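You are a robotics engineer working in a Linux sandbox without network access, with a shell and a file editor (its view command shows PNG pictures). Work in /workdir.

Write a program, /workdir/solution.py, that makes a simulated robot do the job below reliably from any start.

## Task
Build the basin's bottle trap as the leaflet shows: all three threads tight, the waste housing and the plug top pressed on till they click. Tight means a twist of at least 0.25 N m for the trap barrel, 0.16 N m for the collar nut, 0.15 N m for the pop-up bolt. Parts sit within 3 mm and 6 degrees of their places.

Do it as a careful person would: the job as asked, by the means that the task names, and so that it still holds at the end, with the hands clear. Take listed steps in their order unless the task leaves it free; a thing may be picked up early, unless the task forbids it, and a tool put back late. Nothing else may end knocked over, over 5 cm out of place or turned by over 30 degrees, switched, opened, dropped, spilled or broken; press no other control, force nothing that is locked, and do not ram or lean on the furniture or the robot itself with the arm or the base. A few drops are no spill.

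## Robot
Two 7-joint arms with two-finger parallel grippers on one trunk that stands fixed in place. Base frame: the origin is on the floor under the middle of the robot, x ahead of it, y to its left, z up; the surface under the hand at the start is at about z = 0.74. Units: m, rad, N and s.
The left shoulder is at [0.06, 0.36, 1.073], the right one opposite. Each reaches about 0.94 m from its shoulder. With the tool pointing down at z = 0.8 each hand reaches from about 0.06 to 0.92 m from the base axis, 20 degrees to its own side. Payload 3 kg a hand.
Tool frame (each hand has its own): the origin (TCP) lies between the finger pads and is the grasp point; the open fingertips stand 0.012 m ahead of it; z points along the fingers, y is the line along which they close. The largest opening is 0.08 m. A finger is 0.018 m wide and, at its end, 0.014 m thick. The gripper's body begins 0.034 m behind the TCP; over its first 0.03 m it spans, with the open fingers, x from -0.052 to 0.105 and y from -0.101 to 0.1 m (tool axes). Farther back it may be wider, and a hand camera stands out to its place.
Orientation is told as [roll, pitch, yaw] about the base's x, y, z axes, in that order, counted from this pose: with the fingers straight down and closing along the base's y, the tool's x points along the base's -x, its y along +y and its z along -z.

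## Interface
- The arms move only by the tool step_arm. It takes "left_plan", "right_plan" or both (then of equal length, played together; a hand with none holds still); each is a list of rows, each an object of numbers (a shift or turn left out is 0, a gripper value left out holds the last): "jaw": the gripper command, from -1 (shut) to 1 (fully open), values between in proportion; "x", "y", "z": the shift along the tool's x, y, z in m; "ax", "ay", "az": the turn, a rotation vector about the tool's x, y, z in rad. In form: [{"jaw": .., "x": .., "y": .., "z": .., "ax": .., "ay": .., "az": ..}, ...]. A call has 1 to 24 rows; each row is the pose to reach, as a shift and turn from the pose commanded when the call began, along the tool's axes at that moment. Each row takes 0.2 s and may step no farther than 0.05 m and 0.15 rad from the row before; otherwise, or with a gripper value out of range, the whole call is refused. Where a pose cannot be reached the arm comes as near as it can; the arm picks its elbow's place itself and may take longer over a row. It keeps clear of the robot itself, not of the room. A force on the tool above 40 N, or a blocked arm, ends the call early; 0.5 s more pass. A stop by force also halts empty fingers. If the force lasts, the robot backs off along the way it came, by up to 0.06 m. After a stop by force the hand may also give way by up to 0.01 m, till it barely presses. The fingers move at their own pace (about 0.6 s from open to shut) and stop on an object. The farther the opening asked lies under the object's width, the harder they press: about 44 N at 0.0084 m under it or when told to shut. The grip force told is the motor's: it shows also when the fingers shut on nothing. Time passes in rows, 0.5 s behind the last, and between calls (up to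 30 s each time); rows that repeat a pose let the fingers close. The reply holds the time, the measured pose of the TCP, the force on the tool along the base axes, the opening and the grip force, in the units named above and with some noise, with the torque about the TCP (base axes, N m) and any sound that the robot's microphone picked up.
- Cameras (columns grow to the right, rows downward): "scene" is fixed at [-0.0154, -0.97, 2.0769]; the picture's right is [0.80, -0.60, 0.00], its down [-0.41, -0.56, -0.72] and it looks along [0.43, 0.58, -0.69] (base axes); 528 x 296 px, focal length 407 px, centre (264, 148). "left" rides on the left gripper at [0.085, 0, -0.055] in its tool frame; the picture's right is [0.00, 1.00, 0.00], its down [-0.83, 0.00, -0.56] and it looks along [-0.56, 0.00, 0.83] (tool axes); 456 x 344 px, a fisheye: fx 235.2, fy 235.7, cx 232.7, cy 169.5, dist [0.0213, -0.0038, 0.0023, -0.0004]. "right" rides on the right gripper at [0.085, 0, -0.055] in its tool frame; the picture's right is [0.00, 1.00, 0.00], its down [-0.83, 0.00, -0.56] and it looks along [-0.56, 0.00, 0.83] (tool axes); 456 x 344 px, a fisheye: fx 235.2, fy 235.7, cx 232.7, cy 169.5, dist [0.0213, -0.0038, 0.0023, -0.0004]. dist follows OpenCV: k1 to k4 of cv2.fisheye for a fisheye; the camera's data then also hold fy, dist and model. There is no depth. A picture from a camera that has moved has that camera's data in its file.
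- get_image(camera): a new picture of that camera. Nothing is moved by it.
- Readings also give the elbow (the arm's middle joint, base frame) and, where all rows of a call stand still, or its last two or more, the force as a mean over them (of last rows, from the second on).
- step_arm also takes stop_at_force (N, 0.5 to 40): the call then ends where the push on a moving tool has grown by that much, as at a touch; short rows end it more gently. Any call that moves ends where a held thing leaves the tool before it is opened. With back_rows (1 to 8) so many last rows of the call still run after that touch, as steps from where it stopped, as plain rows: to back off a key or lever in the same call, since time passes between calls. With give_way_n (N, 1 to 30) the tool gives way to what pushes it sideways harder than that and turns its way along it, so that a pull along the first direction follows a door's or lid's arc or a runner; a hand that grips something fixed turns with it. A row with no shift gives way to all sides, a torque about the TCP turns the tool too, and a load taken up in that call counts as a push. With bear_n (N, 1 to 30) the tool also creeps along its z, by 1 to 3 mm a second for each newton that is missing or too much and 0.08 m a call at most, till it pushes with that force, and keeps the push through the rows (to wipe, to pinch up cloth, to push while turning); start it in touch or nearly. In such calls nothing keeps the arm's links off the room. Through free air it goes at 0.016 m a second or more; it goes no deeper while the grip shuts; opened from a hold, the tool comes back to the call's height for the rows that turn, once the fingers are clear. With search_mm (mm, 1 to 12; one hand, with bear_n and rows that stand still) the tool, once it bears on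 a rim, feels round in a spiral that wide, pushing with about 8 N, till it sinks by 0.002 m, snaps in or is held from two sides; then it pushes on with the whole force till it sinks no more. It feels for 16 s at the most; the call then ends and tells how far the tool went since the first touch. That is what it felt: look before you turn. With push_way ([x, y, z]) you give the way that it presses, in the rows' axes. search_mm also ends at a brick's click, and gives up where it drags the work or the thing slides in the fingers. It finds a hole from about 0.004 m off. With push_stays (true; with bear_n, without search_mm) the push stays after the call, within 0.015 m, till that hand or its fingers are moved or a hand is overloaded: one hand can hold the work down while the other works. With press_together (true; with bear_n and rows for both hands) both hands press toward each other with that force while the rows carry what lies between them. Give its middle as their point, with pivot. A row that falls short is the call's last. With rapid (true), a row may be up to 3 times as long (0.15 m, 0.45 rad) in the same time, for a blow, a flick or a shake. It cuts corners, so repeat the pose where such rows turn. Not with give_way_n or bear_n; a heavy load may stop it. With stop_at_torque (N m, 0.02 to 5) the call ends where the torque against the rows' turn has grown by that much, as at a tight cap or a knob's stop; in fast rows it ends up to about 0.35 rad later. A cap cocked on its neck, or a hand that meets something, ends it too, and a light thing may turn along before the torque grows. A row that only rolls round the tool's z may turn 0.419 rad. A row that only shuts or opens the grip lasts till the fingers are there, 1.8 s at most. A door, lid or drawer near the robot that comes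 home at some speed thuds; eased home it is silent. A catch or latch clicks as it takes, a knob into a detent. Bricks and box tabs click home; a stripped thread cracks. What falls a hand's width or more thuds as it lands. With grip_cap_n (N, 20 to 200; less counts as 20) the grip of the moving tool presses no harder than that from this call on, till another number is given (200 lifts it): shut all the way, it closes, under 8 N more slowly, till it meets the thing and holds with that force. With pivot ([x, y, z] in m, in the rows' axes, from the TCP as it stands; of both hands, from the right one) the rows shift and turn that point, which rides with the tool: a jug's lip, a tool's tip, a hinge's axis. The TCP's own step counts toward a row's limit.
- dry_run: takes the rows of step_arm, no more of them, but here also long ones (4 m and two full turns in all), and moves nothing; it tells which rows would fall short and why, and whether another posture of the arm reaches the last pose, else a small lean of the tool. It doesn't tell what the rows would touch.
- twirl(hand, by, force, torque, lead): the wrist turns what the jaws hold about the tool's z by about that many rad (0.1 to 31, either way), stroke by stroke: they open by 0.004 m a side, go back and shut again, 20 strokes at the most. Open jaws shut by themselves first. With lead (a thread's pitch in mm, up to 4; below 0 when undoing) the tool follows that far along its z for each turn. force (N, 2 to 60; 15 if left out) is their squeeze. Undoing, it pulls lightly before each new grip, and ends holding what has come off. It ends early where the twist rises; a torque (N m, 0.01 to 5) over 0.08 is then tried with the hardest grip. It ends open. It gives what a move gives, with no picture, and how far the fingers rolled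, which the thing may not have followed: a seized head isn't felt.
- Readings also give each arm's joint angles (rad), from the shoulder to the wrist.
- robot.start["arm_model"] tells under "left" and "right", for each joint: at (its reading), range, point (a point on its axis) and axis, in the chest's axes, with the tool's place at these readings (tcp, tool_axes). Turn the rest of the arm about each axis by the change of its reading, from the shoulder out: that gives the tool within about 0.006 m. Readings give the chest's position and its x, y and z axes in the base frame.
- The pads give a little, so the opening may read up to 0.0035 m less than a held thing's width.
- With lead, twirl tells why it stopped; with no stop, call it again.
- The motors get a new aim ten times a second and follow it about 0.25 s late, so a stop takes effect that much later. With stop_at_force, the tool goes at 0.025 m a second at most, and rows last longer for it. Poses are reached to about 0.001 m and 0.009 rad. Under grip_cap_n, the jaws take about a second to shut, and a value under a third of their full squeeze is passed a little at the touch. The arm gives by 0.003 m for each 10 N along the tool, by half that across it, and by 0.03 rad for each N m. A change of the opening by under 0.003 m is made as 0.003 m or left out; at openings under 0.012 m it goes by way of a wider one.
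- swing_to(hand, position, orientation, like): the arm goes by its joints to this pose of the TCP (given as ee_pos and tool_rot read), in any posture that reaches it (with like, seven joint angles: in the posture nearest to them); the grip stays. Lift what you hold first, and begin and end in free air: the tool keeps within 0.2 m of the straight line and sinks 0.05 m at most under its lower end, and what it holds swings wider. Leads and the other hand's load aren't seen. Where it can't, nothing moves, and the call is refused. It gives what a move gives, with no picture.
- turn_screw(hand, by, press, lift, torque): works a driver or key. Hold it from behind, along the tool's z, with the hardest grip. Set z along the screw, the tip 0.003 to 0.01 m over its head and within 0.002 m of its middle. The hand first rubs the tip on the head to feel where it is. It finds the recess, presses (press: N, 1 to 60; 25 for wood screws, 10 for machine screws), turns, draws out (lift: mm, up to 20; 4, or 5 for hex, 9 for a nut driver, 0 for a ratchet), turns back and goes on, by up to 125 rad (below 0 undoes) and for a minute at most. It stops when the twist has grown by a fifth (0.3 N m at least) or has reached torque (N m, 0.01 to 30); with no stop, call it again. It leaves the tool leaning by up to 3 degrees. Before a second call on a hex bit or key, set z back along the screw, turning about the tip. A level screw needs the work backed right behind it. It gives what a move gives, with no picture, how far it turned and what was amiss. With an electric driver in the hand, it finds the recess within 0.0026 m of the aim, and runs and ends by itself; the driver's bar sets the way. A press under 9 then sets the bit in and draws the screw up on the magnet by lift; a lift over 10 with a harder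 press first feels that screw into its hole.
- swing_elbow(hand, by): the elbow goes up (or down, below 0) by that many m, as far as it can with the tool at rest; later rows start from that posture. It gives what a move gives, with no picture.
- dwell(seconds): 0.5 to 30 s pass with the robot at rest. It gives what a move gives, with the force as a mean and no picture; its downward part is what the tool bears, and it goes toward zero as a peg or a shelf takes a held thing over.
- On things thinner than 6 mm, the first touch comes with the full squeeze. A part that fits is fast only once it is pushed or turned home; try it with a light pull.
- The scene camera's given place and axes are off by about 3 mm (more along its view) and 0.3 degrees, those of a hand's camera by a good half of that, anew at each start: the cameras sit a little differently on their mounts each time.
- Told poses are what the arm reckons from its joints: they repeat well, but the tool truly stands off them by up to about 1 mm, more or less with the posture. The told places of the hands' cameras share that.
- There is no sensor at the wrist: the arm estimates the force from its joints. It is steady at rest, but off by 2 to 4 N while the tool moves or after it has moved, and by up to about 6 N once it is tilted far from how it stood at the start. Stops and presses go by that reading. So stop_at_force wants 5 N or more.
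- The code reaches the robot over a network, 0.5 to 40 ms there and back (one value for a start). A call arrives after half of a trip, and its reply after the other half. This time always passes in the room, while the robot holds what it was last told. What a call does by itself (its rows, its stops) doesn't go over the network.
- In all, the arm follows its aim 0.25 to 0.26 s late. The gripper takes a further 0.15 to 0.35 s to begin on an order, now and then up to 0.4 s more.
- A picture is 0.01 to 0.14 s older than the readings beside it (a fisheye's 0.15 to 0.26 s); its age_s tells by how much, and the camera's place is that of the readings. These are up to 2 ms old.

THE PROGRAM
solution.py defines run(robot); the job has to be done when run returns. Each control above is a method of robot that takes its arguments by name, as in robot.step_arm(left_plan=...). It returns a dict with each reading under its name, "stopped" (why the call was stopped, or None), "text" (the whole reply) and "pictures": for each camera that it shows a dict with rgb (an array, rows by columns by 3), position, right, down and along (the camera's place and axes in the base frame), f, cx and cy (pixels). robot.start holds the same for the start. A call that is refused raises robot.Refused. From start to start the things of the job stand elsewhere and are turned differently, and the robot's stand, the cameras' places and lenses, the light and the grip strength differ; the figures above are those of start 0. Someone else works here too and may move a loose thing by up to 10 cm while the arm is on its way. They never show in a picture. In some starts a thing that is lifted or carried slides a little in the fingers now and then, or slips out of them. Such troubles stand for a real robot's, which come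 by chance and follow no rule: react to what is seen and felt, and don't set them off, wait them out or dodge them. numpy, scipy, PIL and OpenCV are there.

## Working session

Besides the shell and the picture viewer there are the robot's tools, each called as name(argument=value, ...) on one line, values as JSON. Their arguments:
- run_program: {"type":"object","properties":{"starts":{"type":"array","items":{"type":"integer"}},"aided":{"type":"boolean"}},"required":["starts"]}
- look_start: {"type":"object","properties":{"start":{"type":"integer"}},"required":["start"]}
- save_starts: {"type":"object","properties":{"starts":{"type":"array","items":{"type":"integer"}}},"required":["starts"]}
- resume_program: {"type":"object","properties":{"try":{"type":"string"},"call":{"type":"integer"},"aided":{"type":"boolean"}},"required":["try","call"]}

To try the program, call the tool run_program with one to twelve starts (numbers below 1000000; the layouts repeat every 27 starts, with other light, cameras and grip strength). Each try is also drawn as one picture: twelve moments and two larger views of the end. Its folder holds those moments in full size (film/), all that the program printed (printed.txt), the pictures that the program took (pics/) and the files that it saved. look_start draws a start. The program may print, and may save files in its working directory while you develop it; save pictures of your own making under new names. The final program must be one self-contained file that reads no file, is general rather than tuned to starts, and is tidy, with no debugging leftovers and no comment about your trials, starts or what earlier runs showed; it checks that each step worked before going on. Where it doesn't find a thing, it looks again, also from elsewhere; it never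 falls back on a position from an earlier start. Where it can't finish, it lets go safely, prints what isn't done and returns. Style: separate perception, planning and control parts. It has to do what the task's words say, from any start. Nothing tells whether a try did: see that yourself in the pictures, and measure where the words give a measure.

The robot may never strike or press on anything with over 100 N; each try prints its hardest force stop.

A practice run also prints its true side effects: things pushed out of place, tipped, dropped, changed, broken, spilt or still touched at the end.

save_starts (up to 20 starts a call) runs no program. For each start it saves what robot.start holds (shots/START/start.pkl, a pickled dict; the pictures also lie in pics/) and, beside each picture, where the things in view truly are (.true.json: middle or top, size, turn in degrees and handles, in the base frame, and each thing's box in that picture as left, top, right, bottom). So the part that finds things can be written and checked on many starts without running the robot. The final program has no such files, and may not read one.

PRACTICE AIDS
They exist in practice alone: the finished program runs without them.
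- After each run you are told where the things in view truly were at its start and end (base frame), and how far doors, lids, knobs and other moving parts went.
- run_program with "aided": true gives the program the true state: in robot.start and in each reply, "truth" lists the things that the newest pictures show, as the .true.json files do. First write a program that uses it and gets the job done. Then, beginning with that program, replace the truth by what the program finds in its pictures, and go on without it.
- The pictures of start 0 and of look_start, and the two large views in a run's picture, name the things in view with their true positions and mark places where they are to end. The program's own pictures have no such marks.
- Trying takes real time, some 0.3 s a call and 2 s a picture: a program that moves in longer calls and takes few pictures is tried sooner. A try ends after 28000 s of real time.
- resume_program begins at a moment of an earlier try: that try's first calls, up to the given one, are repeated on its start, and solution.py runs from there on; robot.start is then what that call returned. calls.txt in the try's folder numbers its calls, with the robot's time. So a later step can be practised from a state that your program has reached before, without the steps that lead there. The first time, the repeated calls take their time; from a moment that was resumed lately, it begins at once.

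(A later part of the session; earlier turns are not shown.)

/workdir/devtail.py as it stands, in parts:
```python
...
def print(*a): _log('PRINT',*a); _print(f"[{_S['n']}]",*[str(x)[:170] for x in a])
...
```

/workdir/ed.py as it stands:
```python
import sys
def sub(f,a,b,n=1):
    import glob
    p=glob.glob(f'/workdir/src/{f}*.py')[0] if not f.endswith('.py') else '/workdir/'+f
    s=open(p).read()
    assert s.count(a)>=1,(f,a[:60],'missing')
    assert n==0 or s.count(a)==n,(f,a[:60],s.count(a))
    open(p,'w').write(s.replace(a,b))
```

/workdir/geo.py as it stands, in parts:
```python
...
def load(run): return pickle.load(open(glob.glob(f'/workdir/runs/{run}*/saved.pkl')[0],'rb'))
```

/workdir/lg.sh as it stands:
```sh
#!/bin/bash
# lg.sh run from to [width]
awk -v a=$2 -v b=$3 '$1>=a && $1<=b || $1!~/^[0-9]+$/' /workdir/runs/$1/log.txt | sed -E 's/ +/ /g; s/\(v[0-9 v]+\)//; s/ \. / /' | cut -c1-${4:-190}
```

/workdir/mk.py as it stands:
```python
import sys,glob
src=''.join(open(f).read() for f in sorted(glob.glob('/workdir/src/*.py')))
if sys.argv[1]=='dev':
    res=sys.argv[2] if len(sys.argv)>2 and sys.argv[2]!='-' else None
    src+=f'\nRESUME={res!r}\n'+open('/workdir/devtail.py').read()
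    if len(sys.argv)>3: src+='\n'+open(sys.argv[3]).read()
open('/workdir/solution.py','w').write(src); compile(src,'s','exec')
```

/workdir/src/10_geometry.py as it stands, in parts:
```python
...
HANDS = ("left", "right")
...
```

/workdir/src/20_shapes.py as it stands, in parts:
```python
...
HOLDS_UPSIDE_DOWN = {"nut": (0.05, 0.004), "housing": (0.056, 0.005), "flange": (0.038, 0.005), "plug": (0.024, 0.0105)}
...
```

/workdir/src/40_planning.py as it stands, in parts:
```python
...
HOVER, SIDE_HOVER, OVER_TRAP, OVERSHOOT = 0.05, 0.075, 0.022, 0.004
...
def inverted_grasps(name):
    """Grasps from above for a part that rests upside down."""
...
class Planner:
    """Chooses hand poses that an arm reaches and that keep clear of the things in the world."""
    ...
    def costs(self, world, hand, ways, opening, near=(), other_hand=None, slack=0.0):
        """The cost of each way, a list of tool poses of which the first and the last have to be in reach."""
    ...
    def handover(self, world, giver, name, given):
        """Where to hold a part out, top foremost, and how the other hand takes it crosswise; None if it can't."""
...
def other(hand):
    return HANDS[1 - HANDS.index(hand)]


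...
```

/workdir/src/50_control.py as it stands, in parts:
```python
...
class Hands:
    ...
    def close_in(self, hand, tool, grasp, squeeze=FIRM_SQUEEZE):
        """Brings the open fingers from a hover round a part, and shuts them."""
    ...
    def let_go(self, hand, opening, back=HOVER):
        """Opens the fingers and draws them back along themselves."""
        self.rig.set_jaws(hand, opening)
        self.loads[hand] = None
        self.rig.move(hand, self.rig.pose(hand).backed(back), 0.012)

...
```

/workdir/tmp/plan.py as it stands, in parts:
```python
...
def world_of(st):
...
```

```bash
cd /workdir; ./lg.sh 037_start6 49 440 175 | grep -v "travel\|_leave\|look_at\|swing" | sed -n '1,26p'; echo ...; ./lg.sh 037_start6 49 440 175 | grep "NOW\|inspect\|refit\|PRINT\|TEXT\|STOPPED" | cut -c1-170 | tail -n +8 | grep -v "^.* inspect" | awk 'NR%1==0' | tail -48
```

```text
 49 56 inspect nut
 55 62 refit nut <693.9 -163.8 747.5 t0.6 x-0>  -> (0.8174 <694.2 -163.9 748.2 t0.0 x-0>) mid[0.6942, -0.1639, 0.7587] TRUTH [0.695, -0.163, 0.758] t0 y-132.0 
 55 62 refit nut <694.2 -163.9 769.2 t180.0 x-0>  -> (0.3333 <694.2 -167.8 772.7 t168.8 x-0>) mid[0.6942, -0.1657, 0.7624] TRUTH [0.695, -0.163, 0.758] t0 y-132.0 
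 55 62 to_free_spot nut () -> Carry(0.0 right G<0.0 0.0 22.5 t180.0 x15>w0.05) 
 59 70 refit nut <694.2 -163.9 748.2 t0.0 x-0>  -> (0.8014 <694.0 -163.6 748.0 t0.0 x-0>) mid[0.694, -0.1636, 0.7585] TRUTH [0.695, -0.163, 0.758] t0 y-132.0 
 62 72 refit nut <694.0 -163.6 748.0 t0.0 x-0>  -> (0.8149 <693.8 -163.6 748.0 t0.0 x-0>) mid[0.6938, -0.1636, 0.7585] TRUTH [0.695, -0.163, 0.758] t0 y-132.0 
 62 72 take right nut G<0.0 0.0 22.5 t180.0 x15>w0.05
 64 76 feel right <693.8 -163.6 770.5 t180.0 x15> -> 0.0003273 at<694.0 -163.4 770.5 t179.8 x15> F[-0.9, 2.6, 0.9] 
 65 78 grip right 0.05 200 -> None w0.0485 f34.2 
 66 80 pass_over right <500.0 0.0 1040.0 t90.0 x0> G<0.0 -0.0 5.0 t0.0 x105>w0.05
 77 104 feel left <500.0 -5.0 1040.0 t90.0 x180> -> 0.0005831 at<499.7 -4.7 1039.6 t89.7 x180> F[-0.2, -0.5, 3.5] 
 79 107 grip left 0.05 200 -> None w0.049 f34.0 
 79 107 let_go right 0.059 0.075
 81 111 set_down left
 82 111 fit_held nut <0.0 -0.0 -5.0 t0.0 x-105> v4 -> (0.5555 <-0.0 0.4 -5.6 t0.5 x-105>) d[-0.0, 0.0004, -0.0006] a0.009 mid[0.4999, -0.0102, 1.04] TRUTH [0.5, -0.01, 1.04] t
 89 127 fit_held nut <-0.0 0.4 -5.6 t0.5 x-105> v5 -> (0.5491 <0.1 0.4 -5.7 t0.8 x-105>) d[0.0001, 0.0, -0.0001] a0.005 mid[0.7558, 0.1494, 0.7878] TRUTH [0.756, 0.149, 0.787]
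 91 132 feel left <755.7 148.8 757.3 t179.2 x150> 0.003 -> 0.006383 at<755.5 148.6 763.7 t179.4 x150> F[-0.4, -0.4, 1.4] 
 91 132 let_go left 0.059
 94 136 refit nut <755.7 148.9 769.4 t179.8 x-105>  -> (0.6478 <755.9 148.8 769.1 t180.0 x-105>) mid[0.7559, 0.1488, 0.7586] TRUTH [0.756, 0.148, 0.758] t180 y26.0 
 94 136 relocate nut [0.7559, 0.1488, 0.7586]
 94 136 find nut [0.7559, 0.1488, 0.7586]
 101 143 search nut  [0.6259, 0.0188] [0.8859, 0.2788] -> (0.8575 <756.1 148.4 768.5 t179.9 x180>) mid[0.7561, 0.1484, 0.758] TRUTH [0.756, 0.148, 0.758] t180 y26.0 
 101 143 inspect nut
 107 151 refit nut <756.1 148.4 769.0 t179.9 x180>  -> (0.7949 <756.1 148.8 768.9 t180.0 x-180>) mid[0.7561, 0.1488, 0.7584] TRUTH [0.756, 0.148, 0.758] t180 y26.0 
 107 151 refit nut <756.1 148.8 747.9 t0.0 x-180>  -> (0.5372 <756.5 148.7 749.3 t3.9 x-180>) mid[0.7559, 0.149, 0.7597] TRUTH [0.756, 0.148, 0.758] t180 y26.0 
 107 151 NOW <756.1 148.8 769.0 t180.0 x-180>
...
 107 151 refit nut <756.1 148.4 769.0 t179.9 x180>  -> (0.7949 <756.1 148.8 768.9 t180.0 x-180>) mid[0.7561, 0.1488, 0.7584] TRUTH [0.756, 0.148, 0.758] t180 y26.0 
 107 151 refit nut <756.1 148.8 747.9 t0.0 x-180>  -> (0.5372 <756.5 148.7 749.3 t3.9 x-180>) mid[0.7559, 0.149, 0.7597] TRUTH [0.756, 0.148, 0.758] t180 y26.0 
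 107 151 NOW <756.1 148.8 769.0 t180.0 x-180>
 111 154 refit nut <756.1 148.8 769.0 t180.0 x-180>  -> (0.814 <755.6 148.7 769.0 t180.0 x-180>) mid[0.7556, 0.1487, 0.7585] TRUTH [0.756, 0.148, 0.758] t180 y26.0 
 114 156 refit nut <755.6 148.7 769.0 t180.0 x-180>  -> (0.7939 <755.9 148.7 769.1 t180.0 x-180>) mid[0.7559, 0.1487, 0.7586] TRUTH [0.756, 0.148, 0.758] t180 y26.0 
 149 215 refit nut <738.3 -316.1 747.6 t0.1 x-90>  -> (0.7984 <736.9 -317.6 748.0 t0.0 x-90>) mid[0.7369, -0.3176, 0.7585] TRUTH [0.738, -0.317, 0.758] t0 y64.0 
 149 215 NOW <736.9 -317.6 748.0 t0.0 x-90>
 156 224 refit housing <614.3 -82.3 747.4 t0.7 x-0>  -> (0.6623 <614.1 -82.6 747.8 t0.0 x-0>) mid[0.6141, -0.0826, 0.7688] TRUTH [0.615, -0.082, 0.769] t0 y79.0 
 156 224 refit housing <614.1 -82.6 789.8 t180.0 x-0>  -> (0.3562 <614.3 -83.0 790.0 t180.0 x0>) mid[0.6143, -0.083, 0.769] TRUTH [0.615, -0.082, 0.769] t0 y79.0 
 160 232 refit housing <614.1 -82.6 748.0 t0.0 x-0>  -> (0.624 <613.6 -82.7 748.0 t0.0 x-0>) mid[0.6136, -0.0827, 0.769] TRUTH [0.615, -0.082, 0.769] t0 y79.0 
 163 234 refit housing <613.6 -82.7 748.0 t0.0 x-0>  -> (0.6445 <613.7 -82.6 748.0 t0.0 x-0>) mid[0.6137, -0.0826, 0.769] TRUTH [0.615, -0.082, 0.769] t0 y79.0 
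 197 296 refit housing <756.2 148.6 790.8 t179.8 x-90>  -> (0.5522 <756.7 148.7 790.0 t180.0 x-90>) mid[0.7567, 0.1487, 0.769] TRUTH [0.757, 0.147, 0.769] t180 y-169.0 
 210 314 refit housing <757.1 148.4 790.4 t179.0 x180>  -> (0.597 <757.6 148.5 789.9 t180.0 x180>) mid[0.7576, 0.1485, 0.7689] TRUTH [0.757, 0.147, 0.769] t180 y-169.0 
 210 314 refit housing <757.6 148.5 747.9 t0.0 x180>  -> (0.4107 <756.2 150.4 744.6 t8.2 x-180>) mid[0.7569, 0.1475, 0.7654] TRUTH [0.757, 0.147, 0.769] t180 y-169.0 
 210 314 NOW <757.6 148.5 790.0 t180.0 x180>
 214 318 refit housing <757.6 148.5 790.0 t180.0 x180>  -> (0.6451 <756.6 148.4 790.0 t180.0 x180>) mid[0.7566, 0.1484, 0.769] TRUTH [0.757, 0.147, 0.769] t180 y-169.0 
 217 320 refit housing <756.6 148.4 790.0 t180.0 x180>  -> (0.6379 <756.6 148.8 790.1 t180.0 x-180>) mid[0.7566, 0.1487, 0.7691] TRUTH [0.757, 0.147, 0.769] t180 y-169.0 
 251 379 refit housing <738.9 -196.0 749.0 t0.2 x15>  -> (0.647 <738.9 -197.4 748.0 t0.0 x15>) mid[0.7389, -0.1974, 0.769] TRUTH [0.74, -0.197, 0.769] t0 y5.0 
 251 379 NOW <738.9 -197.4 748.0 t0.0 x15>
 258 387 refit flange <800.1 -255.9 748.1 t0.7 x-0>  -> (0.7905 <800.8 -255.7 747.9 t0.0 x-0>) mid[0.8008, -0.2557, 0.7574] TRUTH [0.802, -0.255, 0.757] t0 y-90.0 
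 258 387 refit flange <800.8 -255.7 766.9 t180.0 x-0>  -> (0.3732 <806.6 -249.8 771.7 t179.1 x-0>) mid[0.8066, -0.25, 0.7622] TRUTH [0.802, -0.255, 0.757] t0 y-90.0 
 262 393 refit flange <800.8 -255.7 748.0 t0.0 x-0>  -> (0.7289 <800.7 -255.8 748.0 t0.0 x-0>) mid[0.8007, -0.2558, 0.7575] TRUTH [0.802, -0.255, 0.757] t0 y-90.0 
 265 395 refit flange <800.7 -255.8 748.0 t0.0 x-0>  -> (0.7681 <800.8 -255.8 748.0 t0.0 x-0>) mid[0.8008, -0.2558, 0.7575] TRUTH [0.802, -0.255, 0.757] t0 y-90.0 
 296 449 refit flange <756.1 148.7 766.6 t179.8 x45>  -> (0.5831 <755.4 149.4 767.1 t180.0 x45>) mid[0.7554, 0.1494, 0.7576] TRUTH [0.755, 0.149, 0.758] t180 y136.0 
 309 465 refit flange <755.8 149.7 768.1 t177.4 x-96>  -> (0.6621 <755.2 149.5 767.1 t180.0 x-96>) mid[0.7552, 0.1495, 0.7576] TRUTH [0.755, 0.149, 0.758] t180 y136.0 
 309 465 refit flange <755.2 149.5 748.1 t0.0 x-96>  -> (0.3511 <754.6 149.2 747.9 t0.0 x-95>) mid[0.7546, 0.1492, 0.7574] TRUTH [0.755, 0.149, 0.758] t180 y136.0 
 309 465 NOW <755.2 149.5 767.1 t180.0 x-96>
 313 470 refit flange <755.2 149.5 767.1 t180.0 x-96>  -> (0.6005 <754.9 149.2 767.0 t180.0 x-96>) mid[0.7549, 0.1492, 0.7575] TRUTH [0.755, 0.149, 0.758] t180 y136.0 
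 316 472 refit flange <754.9 149.2 767.0 t180.0 x-96>  -> (0.5875 <754.9 149.1 767.1 t180.0 x-95>) mid[0.7549, 0.1491, 0.7576] TRUTH [0.755, 0.149, 0.758] t180 y136.0 
 350 534 refit flange <664.1 -150.6 747.3 t0.1 x-135>  -> (0.7435 <662.6 -150.1 747.9 t0.0 x-135>) mid[0.6626, -0.1501, 0.7574] TRUTH [0.664, -0.149, 0.757] t0 y-7.0 
 350 534 NOW <662.6 -150.1 748.0 t0.0 x-135>
 355 546 refit plug <963.9 -269.8 745.1 t5.1 x42>  -> (0.2293 <967.3 -264.4 740.0 t0.0 x42>) mid[0.9673, -0.2644, 0.7505] TRUTH [0.772, -0.409, 0.756] t25 y-102.0 
 355 546 PRINT While flip: the plug is not where it was
 391 592 refit plug <772.0 -402.5 745.3 t31.2 x87>  -> (0.6832 <771.7 -404.7 745.7 t25.2 x87>) mid[0.7717, -0.4091, 0.7552] TRUTH [0.772, -0.409, 0.756] t25 y-102.0 
 391 592 refit plug <771.7 -413.6 764.7 t154.8 x87>  -> (0.4794 <770.4 -418.5 772.2 t150.7 x88>) mid[0.7714, -0.4134, 0.7631] TRUTH [0.772, -0.409, 0.756] t25 y-102.0 
 395 599 refit plug <771.7 -404.7 745.7 t25.2 x90>  -> (0.6021 <770.2 -404.3 744.5 t26.0 x90>) mid[0.7707, -0.4088, 0.754] TRUTH [0.772, -0.409, 0.756] t25 y-102.0 
 398 601 refit plug <770.2 -404.3 744.5 t26.0 x90>  -> (0.514 <769.6 -400.4 746.6 t33.0 x89>) mid[0.7702, -0.406, 0.7554] TRUTH [0.772, -0.409, 0.756] t25 y-102.0 
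 419 632 PRINT While flip: the left hand has shut to 0.0000 m, not to 0.0240 m
 422 637 PRINT While flip: the left arm fell short of its aim
 422 637 PRINT Stopping: gave up flip
 433 652 refit plug <799.1 -256.3 747.5 t0.0 x136>  -> (0.6831 <797.4 -256.7 748.0 t0.0 x136>) mid[0.7974, -0.2567, 0.7585] TRUTH [0.799, -0.256, 0.758] t0 y-54.0 
 437 658 PRINT Not done: sieve, seal, barrel, tube, washer, nut, housing, gasket, flange, bolt, plug
```

```bash
cd /workdir; ./lg.sh 037_start6 391 437 215 | grep -v "look_at\|swing"
```

```text
 391 592 refit plug <772.0 -402.5 745.3 t31.2 x87>  -> (0.6832 <771.7 -404.7 745.7 t25.2 x87>) mid[0.7717, -0.4091, 0.7552] TRUTH [0.772, -0.409, 0.756] t25 y-102.0 
 391 592 refit plug <771.7 -413.6 764.7 t154.8 x87>  -> (0.4794 <770.4 -418.5 772.2 t150.7 x88>) mid[0.7714, -0.4134, 0.7631] TRUTH [0.772, -0.409, 0.756] t25 y-102.0 
 391 592 to_free_spot plug () -> Carry(3.9 right G<1.1 0.7 19.2 t154.0 x30>w0.058) 
 391 592 travel right <749.1 -415.7 861.1 t167.1 x117> 0.0644 (plug)
 395 599 refit plug <771.7 -404.7 745.7 t25.2 x90>  -> (0.6021 <770.2 -404.3 744.5 t26.0 x90>) mid[0.7707, -0.4088, 0.754] TRUTH [0.772, -0.409, 0.756] t25 y-102.0 
 395 599 travel right <760.1 -413.8 812.3 t167.1 x117> 0.0644 (plug)
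 398 601 refit plug <770.2 -404.3 744.5 t26.0 x90>  -> (0.514 <769.6 -400.4 746.6 t33.0 x89>) mid[0.7702, -0.406, 0.7554] TRUTH [0.772, -0.409, 0.756] t25 y-102.0 
 398 601 take right plug G<1.1 0.7 19.2 t154.0 x30>w0.058
 401 606 feel right <770.1 -409.8 763.3 t166.4 x118> -> 0.0007711 at<770.3 -409.8 764.1 t166.4 x118> F[-0.7, 0.0, 0.0] 
 403 608 grip right 0.058 200 -> None w0.0564 f33.9 
 404 610 pass_over right <500.0 0.0 1040.0 t90.0 x0> G<0.0 -0.0 -1.5 t0.0 x120>w0.024
 404 610 travel right <499.3 -19.2 1041.1 t112.3 x136>
 408 618 travel left <500.0 76.5 1040.0 t90.0 x180> 0.036
 415 629 feel left <500.0 1.5 1040.0 t90.0 x180> -> 0.002311 at<500.7 3.7 1040.1 t90.4 x-180> F[-1.3, 5.3, 3.0] 
 419 632 PRINT While flip: the left hand has shut to 0.0000 m, not to 0.0240 m
 419 632 recover
 419 632 set_down right
 420 632 fit_held plug <7.2 -0.0 17.9 t154.0 x33> v64 -> (0.6015 <-3.1 -0.4 18.7 t173.8 x30>) d[-0.0104, -0.0004, 0.0009] a0.562 mid[0.504, -0.0213, 1.0345] TRUTH [0.505, -0.023, 1.036] t67 y-120.0 
 420 632 travel right <797.7 -255.5 796.9 t173.8 x166>
 420 632 _leave left
 422 637 PRINT While flip: the left arm fell short of its aim
 422 637 PRINT Stopping: gave up flip
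 422 637 set_down right
 423 637 fit_held plug <-3.1 -0.4 18.7 t173.8 x30> v65 -> (0.6375 <-3.0 -0.5 18.8 t174.0 x30>) d[0.0002, -0.0001, 0.0001] a0.003 mid[0.502, -0.0129, 1.0363] TRUTH [0.503, -0.014, 1.037] t67 y-120.0 
 423 637 travel right <797.8 -255.4 797.0 t174.0 x166>
 423 637 _leave left
 428 643 fit_held plug <-3.0 -0.5 18.8 t174.0 x30> v66 -> (0.5664 <-2.7 -0.6 19.1 t174.3 x30>) d[0.0002, -0.0001, 0.0003] a0.006 mid[0.7977, -0.256, 0.7872] TRUTH [0.798, -0.256, 0.789] t6 y-54.0 
 430 648 feel right <798.0 -255.4 761.3 t174.3 x166> 0.003 -> 0.00554 at<798.4 -255.5 766.8 t174.3 x166> F[-2.4, 0.8, -1.0] 
 430 648 let_go right 0.0644
 433 652 refit plug <799.1 -256.3 747.5 t0.0 x136>  -> (0.6831 <797.4 -256.7 748.0 t0.0 x136>) mid[0.7974, -0.2567, 0.7585] TRUTH [0.799, -0.256, 0.758] t0 y-54.0 
 433 652 _leave left
 435 653 _leave right
 437 658 PRINT Not done: sieve, seal, barrel, tube, washer, nut, housing, gasket, flange, bolt, plug
```

```bash
cd /workdir; cat > tmp/e.py <<'EOF'
import sys; sys.path.insert(0,'/workdir')
from ed import sub
sub('50','''        self.close_in(taker, tool, grasp)
''','''        try:
            self.close_in(taker, tool, grasp)
        except Setback:
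            self.let_go(taker, grasp.opening, SIDE_HOVER)
            raise
''')
sub('40','''            giving = self.costs(world, giver, [[part @ given.tool]], given.opening)[0]
''','''            beside = (part @ given.tool, given.opening)
            giving = self.costs(world, giver, [[beside[0]]], given.opening)[0]
''')
sub('40','''self.costs(world, other(giver), [way], grasp.opening)[0]''','''self.costs(world, other(giver), [way], grasp.opening, (), beside)[0]''')
EOF
python tmp/e.py; cat > tmp/t.py <<'EOF'
exec(open('/workdir/tmp/plan.py').read().split("if __name__")[0])
w=world_of(6); pl=Planner(pickle.load(open(f'/workdir/shots/6/start.pkl','rb')))
for n in HOLDS_UPSIDE_DOWN:
    for h in HANDS:
        print(n,h,[pl.handover(w,h,n,g) is not None for g in inverted_grasps(n)[:5]])
EOF
python tmp/t.py; python mk.py dev; rm -rf tmp/src_038; cp -r src tmp/src_038
```

```text
nut left [True, True, True, True, True]
nut right [True, True, True, True, True]
housing left [True, True, True, True, True]
housing right [True, True, True, True, True]
flange left [True, True, True, True, True]
flange right [True, True, True, True, True]
plug left [True, True, True, True, True]
plug right [True, True, True, True, True]
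```

run_program(starts=[7,9,12,13,14,16,17,18,20,21,22,23], aided=true)

```text
start 7: the program ran to its end; ended at 1297 s after 878 calls; force stops 0; side effects: none; picture: runs/038_start7/film.png
truly, at the start (base frame, m): hair sieve middle [0.637, 0.0, 0.777], turned -66.0 degrees; base seal middle [0.672, 0.155, 0.759], turned -90.0 degrees; dip tube middle [0.774, 0.129, 0.797], turned -51.0 degrees; tube washer middle [0.743, 0.36, 0.751], turned 114.0 degrees; waste gasket middle [0.672, -0.205, 0.76], turned -90.0 degrees; strainer flange middle [0.789, -0.172, 0.757], turned 176.0 degrees; trap barrel middle [0.62, 0.368, 0.77], turned 153.0 degrees; collar nut middle [0.639, -0.113, 0.758], turned 26.0 degrees; waste housing middle [0.775, -0.067, 0.769], turned 81.0 degrees; pop-up bolt middle [0.706, -0.317, 0.759], turned 85.0 degrees; plug top middle [0.81, -0.326, 0.758], turned -170.0 degrees; trap base middle [0.74, 0.02, 0.776], turned -90.0 degrees; grey draining board middle [0.74, 0.02, 0.755], turned -90.0 degrees
truly, at the end (base frame, m): base seal middle [0.741, 0.02, 0.792], turned -40.0 degrees; dip tube middle [0.741, 0.02, 0.859], turned -50.0 degrees; waste gasket middle [0.741, 0.02, 0.933], turned -114.0 degrees; strainer flange middle [0.741, 0.02, 0.931], turned 151.0 degrees; trap barrel middle [0.733, 0.035, 0.831], turned 116.0 degrees; collar nut middle [0.741, 0.019, 0.867], turned 46.0 degrees; waste housing middle [0.741, 0.02, 0.913], turned 58.0 degrees; pop-up bolt middle [0.741, 0.02, 0.941], turned 114.0 degrees; plug top middle [0.741, 0.02, 0.971], turned 178.0 degrees
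[292] The barrel is tight with a twist of 0.43 N m
[496] The nut is tight with a twist of 0.33 N m
[810] The bolt is tight with a twist of 0.21 N m
[878] The trap is built

start 9: the program ran to its end; ended at 1308 s after 862 calls; force stops 0; side effects: none; picture: runs/038_start9/film.png
truly, at the start (base frame, m): hair sieve middle [0.883, 0.32, 0.773], turned 166.0 degrees; base seal middle [0.672, 0.105, 0.759], turned -90.0 degrees; dip tube middle [0.767, 0.247, 0.797], turned -178.0 degrees; tube washer middle [0.684, 0.196, 0.751], turned 15.0 degrees; waste gasket middle [0.672, -0.255, 0.76], turned -90.0 degrees; strainer flange middle [0.802, -0.255, 0.757], turned -90.0 degrees; trap barrel middle [0.636, 0.297, 0.771], turned -165.0 degrees; collar nut middle [0.73, -0.187, 0.758], turned 88.0 degrees; waste housing middle [0.618, -0.057, 0.769], turned -25.0 degrees; pop-up bolt middle [0.802, -0.037, 0.759], turned 45.0 degrees; plug top middle [0.748, -0.388, 0.758], turned 162.0 degrees; trap base middle [0.74, -0.03, 0.776], turned -90.0 degrees
truly, at the end (base frame, m): base seal middle [0.739, -0.03, 0.792], turned -100.0 degrees; dip tube middle [0.739, -0.03, 0.859], turned 158.0 degrees; waste gasket middle [0.739, -0.03, 0.933], turned -110.0 degrees; strainer flange middle [0.739, -0.03, 0.931], turned -109.0 degrees; trap barrel middle [0.735, -0.013, 0.831], turned 105.0 degrees; collar nut middle [0.74, -0.03, 0.867], turned 79.0 degrees; waste housing middle [0.739, -0.03, 0.913], turned -38.0 degrees; pop-up bolt middle [0.739, -0.03, 0.941], turned 153.0 degrees; plug top middle [0.739, -0.03, 0.971], turned 163.0 degrees
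[305] The barrel is tight with a twist of 0.39 N m
[522] The nut is tight with a twist of 0.38 N m
[799] The bolt is tight with a twist of 0.23 N m
[862] The trap is built

start 12: the program ran to its end; ended at 1505 s after 967 calls; force stops 0; side effects: none; picture: runs/038_start12/film.png
truly, at the start (base frame, m): hair sieve middle [0.778, 0.161, 0.777], turned -32.0 degrees; base seal middle [0.672, 0.205, 0.759], turned -90.0 degrees; dip tube middle [0.742, 0.351, 0.797], turned -167.0 degrees; tube washer middle [0.689, 0.423, 0.751], turned 83.0 degrees; waste gasket middle [0.672, -0.155, 0.76], turned -90.0 degrees; strainer flange middle [0.802, -0.155, 0.757], turned -90.0 degrees; trap barrel middle [0.866, 0.325, 0.772], turned -97.0 degrees; collar nut middle [0.605, -0.084, 0.757], turned 98.0 degrees; waste housing middle [0.75, -0.044, 0.769], turned -75.0 degrees; pop-up bolt middle [0.66, 0.006, 0.759], turned -17.0 degrees; plug top middle [0.714, -0.29, 0.758], turned 114.0 degrees; trap base middle [0.74, 0.07, 0.776], turned -90.0 degrees; grey draining board middle [0.74, 0.07, 0.755], turned -90.0 degrees; bottle trap leaflet middle [0.991, -0.037, 0.873], turned -88.0 degrees
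truly, at the end (base frame, m): base seal middle [0.74, 0.069, 0.792], turned -58.0 degrees; dip tube middle [0.741, 0.071, 0.859], turned -55.0 degrees; waste gasket middle [0.741, 0.071, 0.933], turned -115.0 degrees; strainer flange middle [0.74, 0.07, 0.931], turned -116.0 degrees; trap barrel middle [0.732, 0.055, 0.831], turned -121.0 degrees; collar nut middle [0.74, 0.07, 0.867], turned -131.0 degrees; waste housing middle [0.741, 0.071, 0.913], turned -129.0 degrees; pop-up bolt middle [0.741, 0.071, 0.941], turned -88.0 degrees; plug top middle [0.741, 0.071, 0.971], turned -157.0 degrees
[210] While fitting the barrel: the barrel does not sit right on the trap
[248] While fitting the barrel: something is in the fingers' way
[415] The barrel is tight with a twist of 0.47 N m
[624] The nut is tight with a twist of 0.22 N m
[903] The bolt is tight with a twist of 0.20 N m
[967] The trap is built

start 13: the program ran to its end; ended at 1019 s after 672 calls; force stops 0; side effects: none; picture: runs/038_start13/film.png
truly, at the start (base frame, m): hair sieve middle [0.769, 0.139, 0.777], turned 150.0 degrees; base seal middle [0.672, 0.105, 0.759], turned -90.0 degrees; dip tube middle [0.761, 0.253, 0.797], turned 14.0 degrees; tube washer middle [0.815, -0.049, 0.751], turned 123.0 degrees; waste gasket middle [0.672, -0.255, 0.76], turned -90.0 degrees; strainer flange middle [0.821, -0.273, 0.757], turned -4.0 degrees; trap barrel middle [0.618, 0.03, 0.77], turned 167.0 degrees; collar nut middle [0.633, -0.121, 0.758], turned -132.0 degrees; waste housing middle [0.728, -0.142, 0.769], turned 138.0 degrees; pop-up bolt middle [0.734, -0.28, 0.759], turned 123.0 degrees; plug top middle [0.812, -0.379, 0.758], turned 116.0 degrees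; trap base middle [0.74, -0.03, 0.776], turned -90.0 degrees; grey draining board middle [0.74, -0.03, 0.755], turned -90.0 degrees
truly, at the end (base frame, m): base seal middle [0.74, -0.03, 0.792], turned -80.0 degrees; dip tube middle [0.74, -0.029, 0.859], turned -91.0 degrees; tube washer middle [0.743, -0.028, 0.905], turned -34.0 degrees; waste gasket middle [0.672, -0.255, 0.76], turned -90.0 degrees; strainer flange middle [0.821, -0.273, 0.757], turned -4.0 degrees; trap barrel middle [0.733, -0.014, 0.831], turned 116.0 degrees; collar nut middle [0.633, -0.121, 0.758], turned -132.0 degrees; waste housing middle [0.728, -0.142, 0.769], turned 138.0 degrees; pop-up bolt middle [0.73, -0.276, 0.759], turned 134.0 degrees; plug top middle [0.812, -0.379, 0.758], turned 116.0 degrees
[350] The barrel is tight with a twist of 0.38 N m
[431] While fitting the washer: the washer does not sit right on the trap
[496] While fitting the washer: the washer does not sit right on the trap
[518] While fitting the washer: no hand has room there
[540] While fitting the washer: no hand has room there
[563] While fitting the washer: no hand has room there
[623] While fitting the washer: the washer does not sit right on the trap
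[645] While fitting the washer: no hand has room there
[667] While fitting the washer: no hand has room there
[667] Stopping: gave up fitting the washer
[672] Not done: washer, nut, housing, gasket, flange, bolt, plug

start 14: the program ran to its end; ended at 1489 s after 983 calls; force stops 0; side effects: none; picture: runs/038_start14/film.png
truly, at the start (base frame, m): hair sieve middle [0.76, 0.199, 0.777], turned -81.0 degrees; base seal middle [0.672, 0.205, 0.759], turned -90.0 degrees; dip tube middle [0.646, 0.29, 0.797], turned -7.0 degrees; tube washer middle [0.782, 0.448, 0.749], turned -14.0 degrees; waste gasket middle [0.672, -0.155, 0.76], turned -90.0 degrees; strainer flange middle [0.802, -0.155, 0.757], turned -90.0 degrees; trap barrel middle [0.617, 0.385, 0.77], turned 173.0 degrees; collar nut middle [0.647, 0.044, 0.758], turned -94.0 degrees; waste housing middle [0.634, -0.235, 0.77], turned -51.0 degrees; pop-up bolt middle [0.742, -0.008, 0.759], turned -124.0 degrees; plug top middle [0.796, -0.282, 0.758], turned 149.0 degrees; trap base middle [0.74, 0.07, 0.776], turned -90.0 degrees; grey draining board middle [0.74, 0.07, 0.755], turned -90.0 degrees
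truly, at the end (base frame, m): base seal middle [0.741, 0.07, 0.792], turned 43.0 degrees; dip tube middle [0.741, 0.07, 0.859], turned -161.0 degrees; waste gasket middle [0.741, 0.07, 0.933], turned -114.0 degrees; strainer flange middle [0.741, 0.07, 0.931], turned -71.0 degrees; trap barrel middle [0.736, 0.053, 0.831], turned -107.0 degrees; collar nut middle [0.741, 0.07, 0.867], turned 133.0 degrees; waste housing middle [0.741, 0.07, 0.913], turned 137.0 degrees; pop-up bolt middle [0.741, 0.07, 0.941], turned 166.0 degrees; plug top middle [0.741, 0.07, 0.971], turned 152.0 degrees
[295] The barrel is tight with a twist of 0.37 N m
[376] While fitting the washer: the washer does not sit right on the trap
[563] The nut is tight with a twist of 0.30 N m
[590] While fitting the housing: stopped in row 4 (right hand): the held thing left the tool; the commanded pose is now the measured one
[884] The bolt is tight with a twist of 0.21 N m
[909] While fitting the plug: stopped in row 6 (right hand): the held thing left the tool; the commanded pose is now the measured one
[983] The trap is built

start 16: the program ran to its end; ended at 1441 s after 952 calls; force stops 0; side effects: none; picture: runs/038_start16/film.png
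truly, at the start (base frame, m): hair sieve middle [0.746, 0.216, 0.777], turned -50.0 degrees; base seal middle [0.672, 0.105, 0.759], turned -90.0 degrees; dip tube middle [0.73, 0.039, 0.797], turned 155.0 degrees; tube washer middle [0.614, 0.132, 0.751], turned -80.0 degrees; waste gasket middle [0.672, -0.255, 0.76], turned -90.0 degrees; strainer flange middle [0.797, -0.122, 0.757], turned 73.0 degrees; trap barrel middle [0.736, 0.345, 0.769], turned -146.0 degrees; collar nut middle [0.672, -0.165, 0.758], turned -90.0 degrees; waste housing middle [0.66, -0.053, 0.769], turned 84.0 degrees; pop-up bolt middle [0.768, -0.191, 0.759], turned -120.0 degrees; plug top middle [0.767, -0.304, 0.758], turned -14.0 degrees; trap base middle [0.74, -0.03, 0.776], turned -90.0 degrees; grey draining board middle [0.74, -0.03, 0.755], turned -90.0 degrees
truly, at the end (base frame, m): base seal middle [0.74, -0.029, 0.792], turned 7.0 degrees; dip tube middle [0.74, -0.03, 0.859], turned -24.0 degrees; waste gasket middle [0.74, -0.029, 0.933], turned -117.0 degrees; strainer flange middle [0.74, -0.03, 0.931], turned 45.0 degrees; trap barrel middle [0.734, -0.013, 0.831], turned 111.0 degrees; collar nut middle [0.74, -0.029, 0.867], turned 111.0 degrees; waste housing middle [0.74, -0.03, 0.913], turned 59.0 degrees; pop-up bolt middle [0.74, -0.03, 0.941], turned -89.0 degrees; plug top middle [0.74, -0.03, 0.971], turned -17.0 degrees
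[44] While finding the parts: the board with the holder is not to be seen
[227] While fitting the barrel: the barrel does not sit right on the trap
[383] The barrel is tight with a twist of 0.36 N m
[600] The nut is tight with a twist of 0.23 N m
[886] The bolt is tight with a twist of 0.20 N m
[952] The trap is built

start 17: the program ran to its end; ended at 1266 s after 812 calls; force stops 0; side effects: none; picture: runs/038_start17/film.png
truly, at the start (base frame, m): hair sieve middle [0.846, 0.233, 0.777], turned 14.0 degrees; base seal middle [0.722, 0.105, 0.759], turned -90.0 degrees; dip tube middle [0.686, 0.308, 0.797], turned 119.0 degrees; tube washer middle [0.916, 0.206, 0.751], turned 164.0 degrees; waste gasket middle [0.722, -0.255, 0.76], turned -90.0 degrees; strainer flange middle [0.834, -0.268, 0.757], turned -84.0 degrees; trap barrel middle [0.764, 0.261, 0.772], turned 101.0 degrees; collar nut middle [0.685, 0.024, 0.758], turned -33.0 degrees; waste housing middle [0.871, -0.03, 0.769], turned 29.0 degrees; pop-up bolt middle [0.777, -0.41, 0.756], turned -122.0 degrees; plug top middle [0.698, -0.411, 0.755], turned 42.0 degrees
truly, at the end (base frame, m): base seal middle [0.79, -0.029, 0.792], turned -69.0 degrees; dip tube middle [0.79, -0.029, 0.859], turned -155.0 degrees; waste gasket middle [0.722, -0.255, 0.76], turned -90.0 degrees; strainer flange middle [0.834, -0.268, 0.757], turned -84.0 degrees; trap barrel middle [0.786, -0.013, 0.831], turned 102.0 degrees; collar nut middle [0.79, -0.029, 0.867], turned -50.0 degrees; waste housing middle [0.7, 0.179, 0.769], turned 29.0 degrees; pop-up bolt middle [0.778, -0.411, 0.755], turned -117.0 degrees; plug top middle [0.698, -0.411, 0.755], turned 42.0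 degrees
[306] The barrel is tight with a twist of 0.53 N m
[421] While fitting the washer: the washer does not sit right on the trap
[456] While fitting the washer: the washer does not sit right on the trap
[639] While fitting the nut: the right hand has no free way
[663] While fitting the nut: the right hand has no free way
[687] While fitting the nut: the right hand has no free way
[711] While fitting the nut: the right hand has no free way
[735] While fitting the nut: the right hand has no free way
[759] While fitting the nut: the right hand has no free way
[783] While fitting the nut: the right hand has no free way
[807] While fitting the nut: the right hand has no free way
[807] Stopping: gave up fitting the nut
[812] Not done: nut, housing, gasket, flange, bolt, plug

start 18: the program ran to its end; ended at 1298 s after 859 calls; force stops 0; side effects: none; picture: runs/038_start18/film.png
truly, at the start (base frame, m): hair sieve middle [0.632, 0.028, 0.777], turned -145.0 degrees; base seal middle [0.672, 0.105, 0.759], turned -90.0 degrees; dip tube middle [0.827, 0.15, 0.797], turned 58.0 degrees; tube washer middle [0.74, 0.157, 0.751], turned -114.0 degrees; waste gasket middle [0.672, -0.255, 0.76], turned -90.0 degrees; strainer flange middle [0.63, -0.082, 0.757], turned -64.0 degrees; trap barrel middle [0.671, 0.296, 0.772], turned 149.0 degrees; collar nut middle [0.803, 0.061, 0.758], turned 60.0 degrees; waste housing middle [0.805, -0.12, 0.769], turned 146.0 degrees; pop-up bolt middle [0.735, -0.186, 0.759], turned 65.0 degrees; plug top middle [0.778, -0.356, 0.758], turned -100.0 degrees; trap base middle [0.74, -0.03, 0.776], turned -90.0 degrees; grey draining board middle [0.74, -0.03, 0.755], turned -90.0 degrees
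truly, at the end (base frame, m): base seal middle [0.74, -0.029, 0.792], turned 41.0 degrees; dip tube middle [0.74, -0.029, 0.859], turned 172.0 degrees; waste gasket middle [0.74, -0.029, 0.933], turned -117.0 degrees; strainer flange middle [0.74, -0.029, 0.931], turned -90.0 degrees; trap barrel middle [0.734, -0.045, 0.831], turned -113.0 degrees; collar nut middle [0.74, -0.029, 0.867], turned -165.0 degrees; waste housing middle [0.74, -0.029, 0.913], turned 120.0 degrees; pop-up bolt middle [0.74, -0.029, 0.941], turned 179.0 degrees; plug top middle [0.74, -0.029, 0.971], turned -85.0 degrees
[278] The barrel is tight with a twist of 0.43 N m
[489] The nut is tight with a twist of 0.27 N m
[791] The bolt is tight with a twist of 0.20 N m
[859] The trap is built

start 20: the program ran to its end; ended at 1512 s after 1121 calls; force stops 0; side effects: none; picture: runs/038_start20/film.png
truly, at the start (base frame, m): hair sieve middle [0.758, 0.166, 0.777], turned 126.0 degrees; base seal middle [0.672, 0.105, 0.759], turned -90.0 degrees; dip tube middle [0.781, 0.096, 0.797], turned -118.0 degrees; tube washer middle [0.616, 0.054, 0.751], turned -79.0 degrees; waste gasket middle [0.672, -0.255, 0.76], turned -90.0 degrees; strainer flange middle [0.658, -0.166, 0.757], turned -106.0 degrees; trap barrel middle [0.617, 0.307, 0.771], turned -116.0 degrees; collar nut middle [0.637, -0.051, 0.758], turned 74.0 degrees; waste housing middle [0.767, -0.163, 0.769], turned -86.0 degrees; pop-up bolt middle [0.756, -0.336, 0.759], turned 34.0 degrees; plug top middle [0.758, -0.41, 0.755], turned -22.0 degrees; trap base middle [0.74, -0.03, 0.776], turned -90.0 degrees; grey draining board middle [0.74, -0.03, 0.755], turned -90.0 degrees
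truly, at the end (base frame, m): base seal middle [0.74, -0.031, 0.792], turned 110.0 degrees; dip tube middle [0.74, -0.031, 0.859], turned 52.0 degrees; waste gasket middle [0.74, -0.031, 0.933], turned -87.0 degrees; strainer flange middle [0.741, -0.032, 0.931], turned -105.0 degrees; trap barrel middle [0.733, -0.015, 0.831], turned 116.0 degrees; collar nut middle [0.74, -0.031, 0.867], turned -116.0 degrees; waste housing middle [0.74, -0.031, 0.913], turned -85.0 degrees; pop-up bolt middle [0.738, -0.024, 0.947], turned -33.0 degrees; plug top middle [0.758, -0.41, 0.755], turned -21.0 degrees
[279] The barrel is tight with a twist of 0.39 N m
[494] The nut is tight with a twist of 0.21 N m
[730] While fitting the bolt: the bolt does not sit right on the trap
[795] While fitting the bolt: the bolt is not to be seen
[849] While fitting the bolt: the bolt is not to be seen
[902] While fitting the bolt: the bolt is not to be seen
[956] While fitting the bolt: the bolt is not to be seen
[1010] While fitting the bolt: the bolt is not to be seen
[1064] While fitting the bolt: the bolt is not to be seen
[1117] While fitting the bolt: the bolt is not to be seen
[1117] Stopping: gave up fitting the bolt
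[1121] Not done: bolt, plug

start 21: the program ran to its end; ended at 1309 s after 870 calls; force stops 0; side effects: none; picture: runs/038_start21/film.png
truly, at the start (base frame, m): hair sieve middle [0.668, 0.247, 0.777], turned -87.0 degrees; base seal middle [0.672, 0.155, 0.759], turned -90.0 degrees; dip tube middle [0.851, 0.358, 0.797], turned -128.0 degrees; tube washer middle [0.711, 0.09, 0.751], turned -117.0 degrees; waste gasket middle [0.672, -0.205, 0.76], turned -90.0 degrees; strainer flange middle [0.827, -0.159, 0.757], turned 91.0 degrees; trap barrel middle [0.603, 0.043, 0.767], turned -7.0 degrees; collar nut middle [0.732, -0.083, 0.758], turned -95.0 degrees; waste housing middle [0.806, -0.063, 0.769], turned -98.0 degrees; pop-up bolt middle [0.744, -0.157, 0.759], turned -43.0 degrees; plug top middle [0.752, -0.32, 0.758], turned 14.0 degrees; trap base middle [0.74, 0.02, 0.776], turned -90.0 degrees; grey draining board middle [0.74, 0.02, 0.755], turned -90.0 degrees
truly, at the end (base frame, m): base seal middle [0.741, 0.019, 0.792], turned -31.0 degrees; dip tube middle [0.74, 0.019, 0.859], turned -77.0 degrees; waste gasket middle [0.74, 0.019, 0.933], turned -129.0 degrees; strainer flange middle [0.74, 0.019, 0.931], turned 65.0 degrees; trap barrel middle [0.735, 0.036, 0.831], turned 107.0 degrees; collar nut middle [0.74, 0.019, 0.867], turned -22.0 degrees; waste housing middle [0.74, 0.019, 0.913], turned -124.0 degrees; pop-up bolt middle [0.74, 0.019, 0.941], turned 108.0 degrees; plug top middle [0.74, 0.019, 0.971], turned 103.0 degrees
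[308] The barrel is tight with a twist of 0.37 N m
[518] The nut is tight with a twist of 0.23 N m
[801] The bolt is tight with a twist of 0.23 N m
[870] The trap is built

start 22: the program ran to its end; ended at 2123 s after 1357 calls; force stops 0; side effects: bt plug on the floor; picture: runs/038_start22/film.png
truly, at the start (base frame, m): hair sieve middle [0.811, 0.258, 0.777], turned -66.0 degrees; base seal middle [0.672, 0.205, 0.759], turned -90.0 degrees; dip tube middle [0.84, 0.4, 0.797], turned 31.0 degrees; tube washer middle [0.813, 0.023, 0.751], turned 139.0 degrees; waste gasket middle [0.672, -0.155, 0.76], turned -90.0 degrees; strainer flange middle [0.634, 0.035, 0.757], turned 124.0 degrees; trap barrel middle [0.682, 0.381, 0.772], turned -7.0 degrees; collar nut middle [0.731, -0.239, 0.758], turned 123.0 degrees; waste housing middle [0.818, -0.207, 0.769], turned -80.0 degrees; pop-up bolt middle [0.739, -0.064, 0.759], turned 151.0 degrees; plug top middle [0.824, -0.308, 0.756], turned -137.0 degrees; trap base middle [0.74, 0.07, 0.776], turned -90.0 degrees; grey draining board middle [0.74, 0.07, 0.755], turned -90.0 degrees
truly, at the end (base frame, m): base seal middle [0.741, 0.069, 0.792], turned -172.0 degrees; dip tube middle [0.741, 0.069, 0.859], turned -126.0 degrees; waste gasket middle [0.741, 0.069, 0.933], turned -149.0 degrees; strainer flange middle [0.741, 0.07, 0.931], turned 101.0 degrees; trap barrel middle [0.735, 0.053, 0.831], turned -110.0 degrees; collar nut middle [0.741, 0.07, 0.867], turned 24.0 degrees; waste housing middle [0.741, 0.069, 0.913], turned -59.0 degrees; pop-up bolt middle [0.741, 0.069, 0.941], turned -164.0 degrees; plug top middle [-0.027, -0.451, 0.01], turned 126.0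 degrees
[140] While fitting the barrel: the barrel is not where it was
[399] The barrel is tight with a twist of 0.34 N m
[424] While fitting the tube: stopped in row 5 (left hand): the held thing left the tool; the commanded pose is now the measured one
[644] The nut is tight with a twist of 0.21 N m
[720] While fitting the gasket: stopped in row 16 (left hand): the held thing left the tool; the commanded pose is now the measured one
[976] The bolt is tight with a twist of 0.22 N m
[1095] While fitting the plug: the plug does not sit right on the trap
[1137] While fitting the plug: the plug is not where it was
[1174] While fitting the plug: the plug is not where it was
[1208] While fitting the plug: the plug is not where it was
[1243] While fitting the plug: the plug is not where it was
[1279] While fitting the plug: the plug is not where it was
[1314] While fitting the plug: the plug is not where it was
[1353] While fitting the plug: the plug is not where it was
[1353] Stopping: gave up fitting the plug
[1357] Not done: plug

start 23: the program ran to its end; ended at 1378 s after 918 calls; force stops 0; side effects: none; picture: runs/038_start23/film.png
truly, at the start (base frame, m): hair sieve middle [0.835, 0.355, 0.777], turned -110.0 degrees; base seal middle [0.672, 0.155, 0.759], turned -90.0 degrees; dip tube middle [0.701, 0.236, 0.797], turned 90.0 degrees; tube washer middle [0.874, 0.25, 0.749], turned -60.0 degrees; waste gasket middle [0.672, -0.205, 0.76], turned -90.0 degrees; strainer flange middle [0.826, 0.038, 0.757], turned 95.0 degrees; trap barrel middle [0.663, 0.362, 0.772], turned 21.0 degrees; collar nut middle [0.716, -0.288, 0.758], turned -105.0 degrees; waste housing middle [0.658, 0.072, 0.769], turned -130.0 degrees; pop-up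 bolt middle [0.737, -0.194, 0.759], turned 133.0 degrees; plug top middle [0.835, -0.314, 0.758], turned 79.0 degrees; trap base middle [0.74, 0.02, 0.776], turned -90.0 degrees; grey draining board middle [0.74, 0.02, 0.755], turned -90.0 degrees
truly, at the end (base frame, m): base seal middle [0.741, 0.021, 0.792], turned 50.0 degrees; dip tube middle [0.74, 0.021, 0.859], turned 11.0 degrees; waste gasket middle [0.741, 0.021, 0.933], turned -128.0 degrees; strainer flange middle [0.74, 0.021, 0.931], turned 71.0 degrees; trap barrel middle [0.736, 0.004, 0.831], turned -105.0 degrees; collar nut middle [0.741, 0.021, 0.867], turned 170.0 degrees; waste housing middle [0.74, 0.021, 0.913], turned -153.0 degrees; pop-up bolt middle [0.74, 0.021, 0.941], turned 123.0 degrees; plug top middle [0.74, 0.021, 0.971], turned 95.0 degrees
[255] The barrel is tight with a twist of 0.38 N m
[546] The nut is tight with a twist of 0.24 N m
[848] The bolt is tight with a twist of 0.21 N m
[918] The trap is built
```

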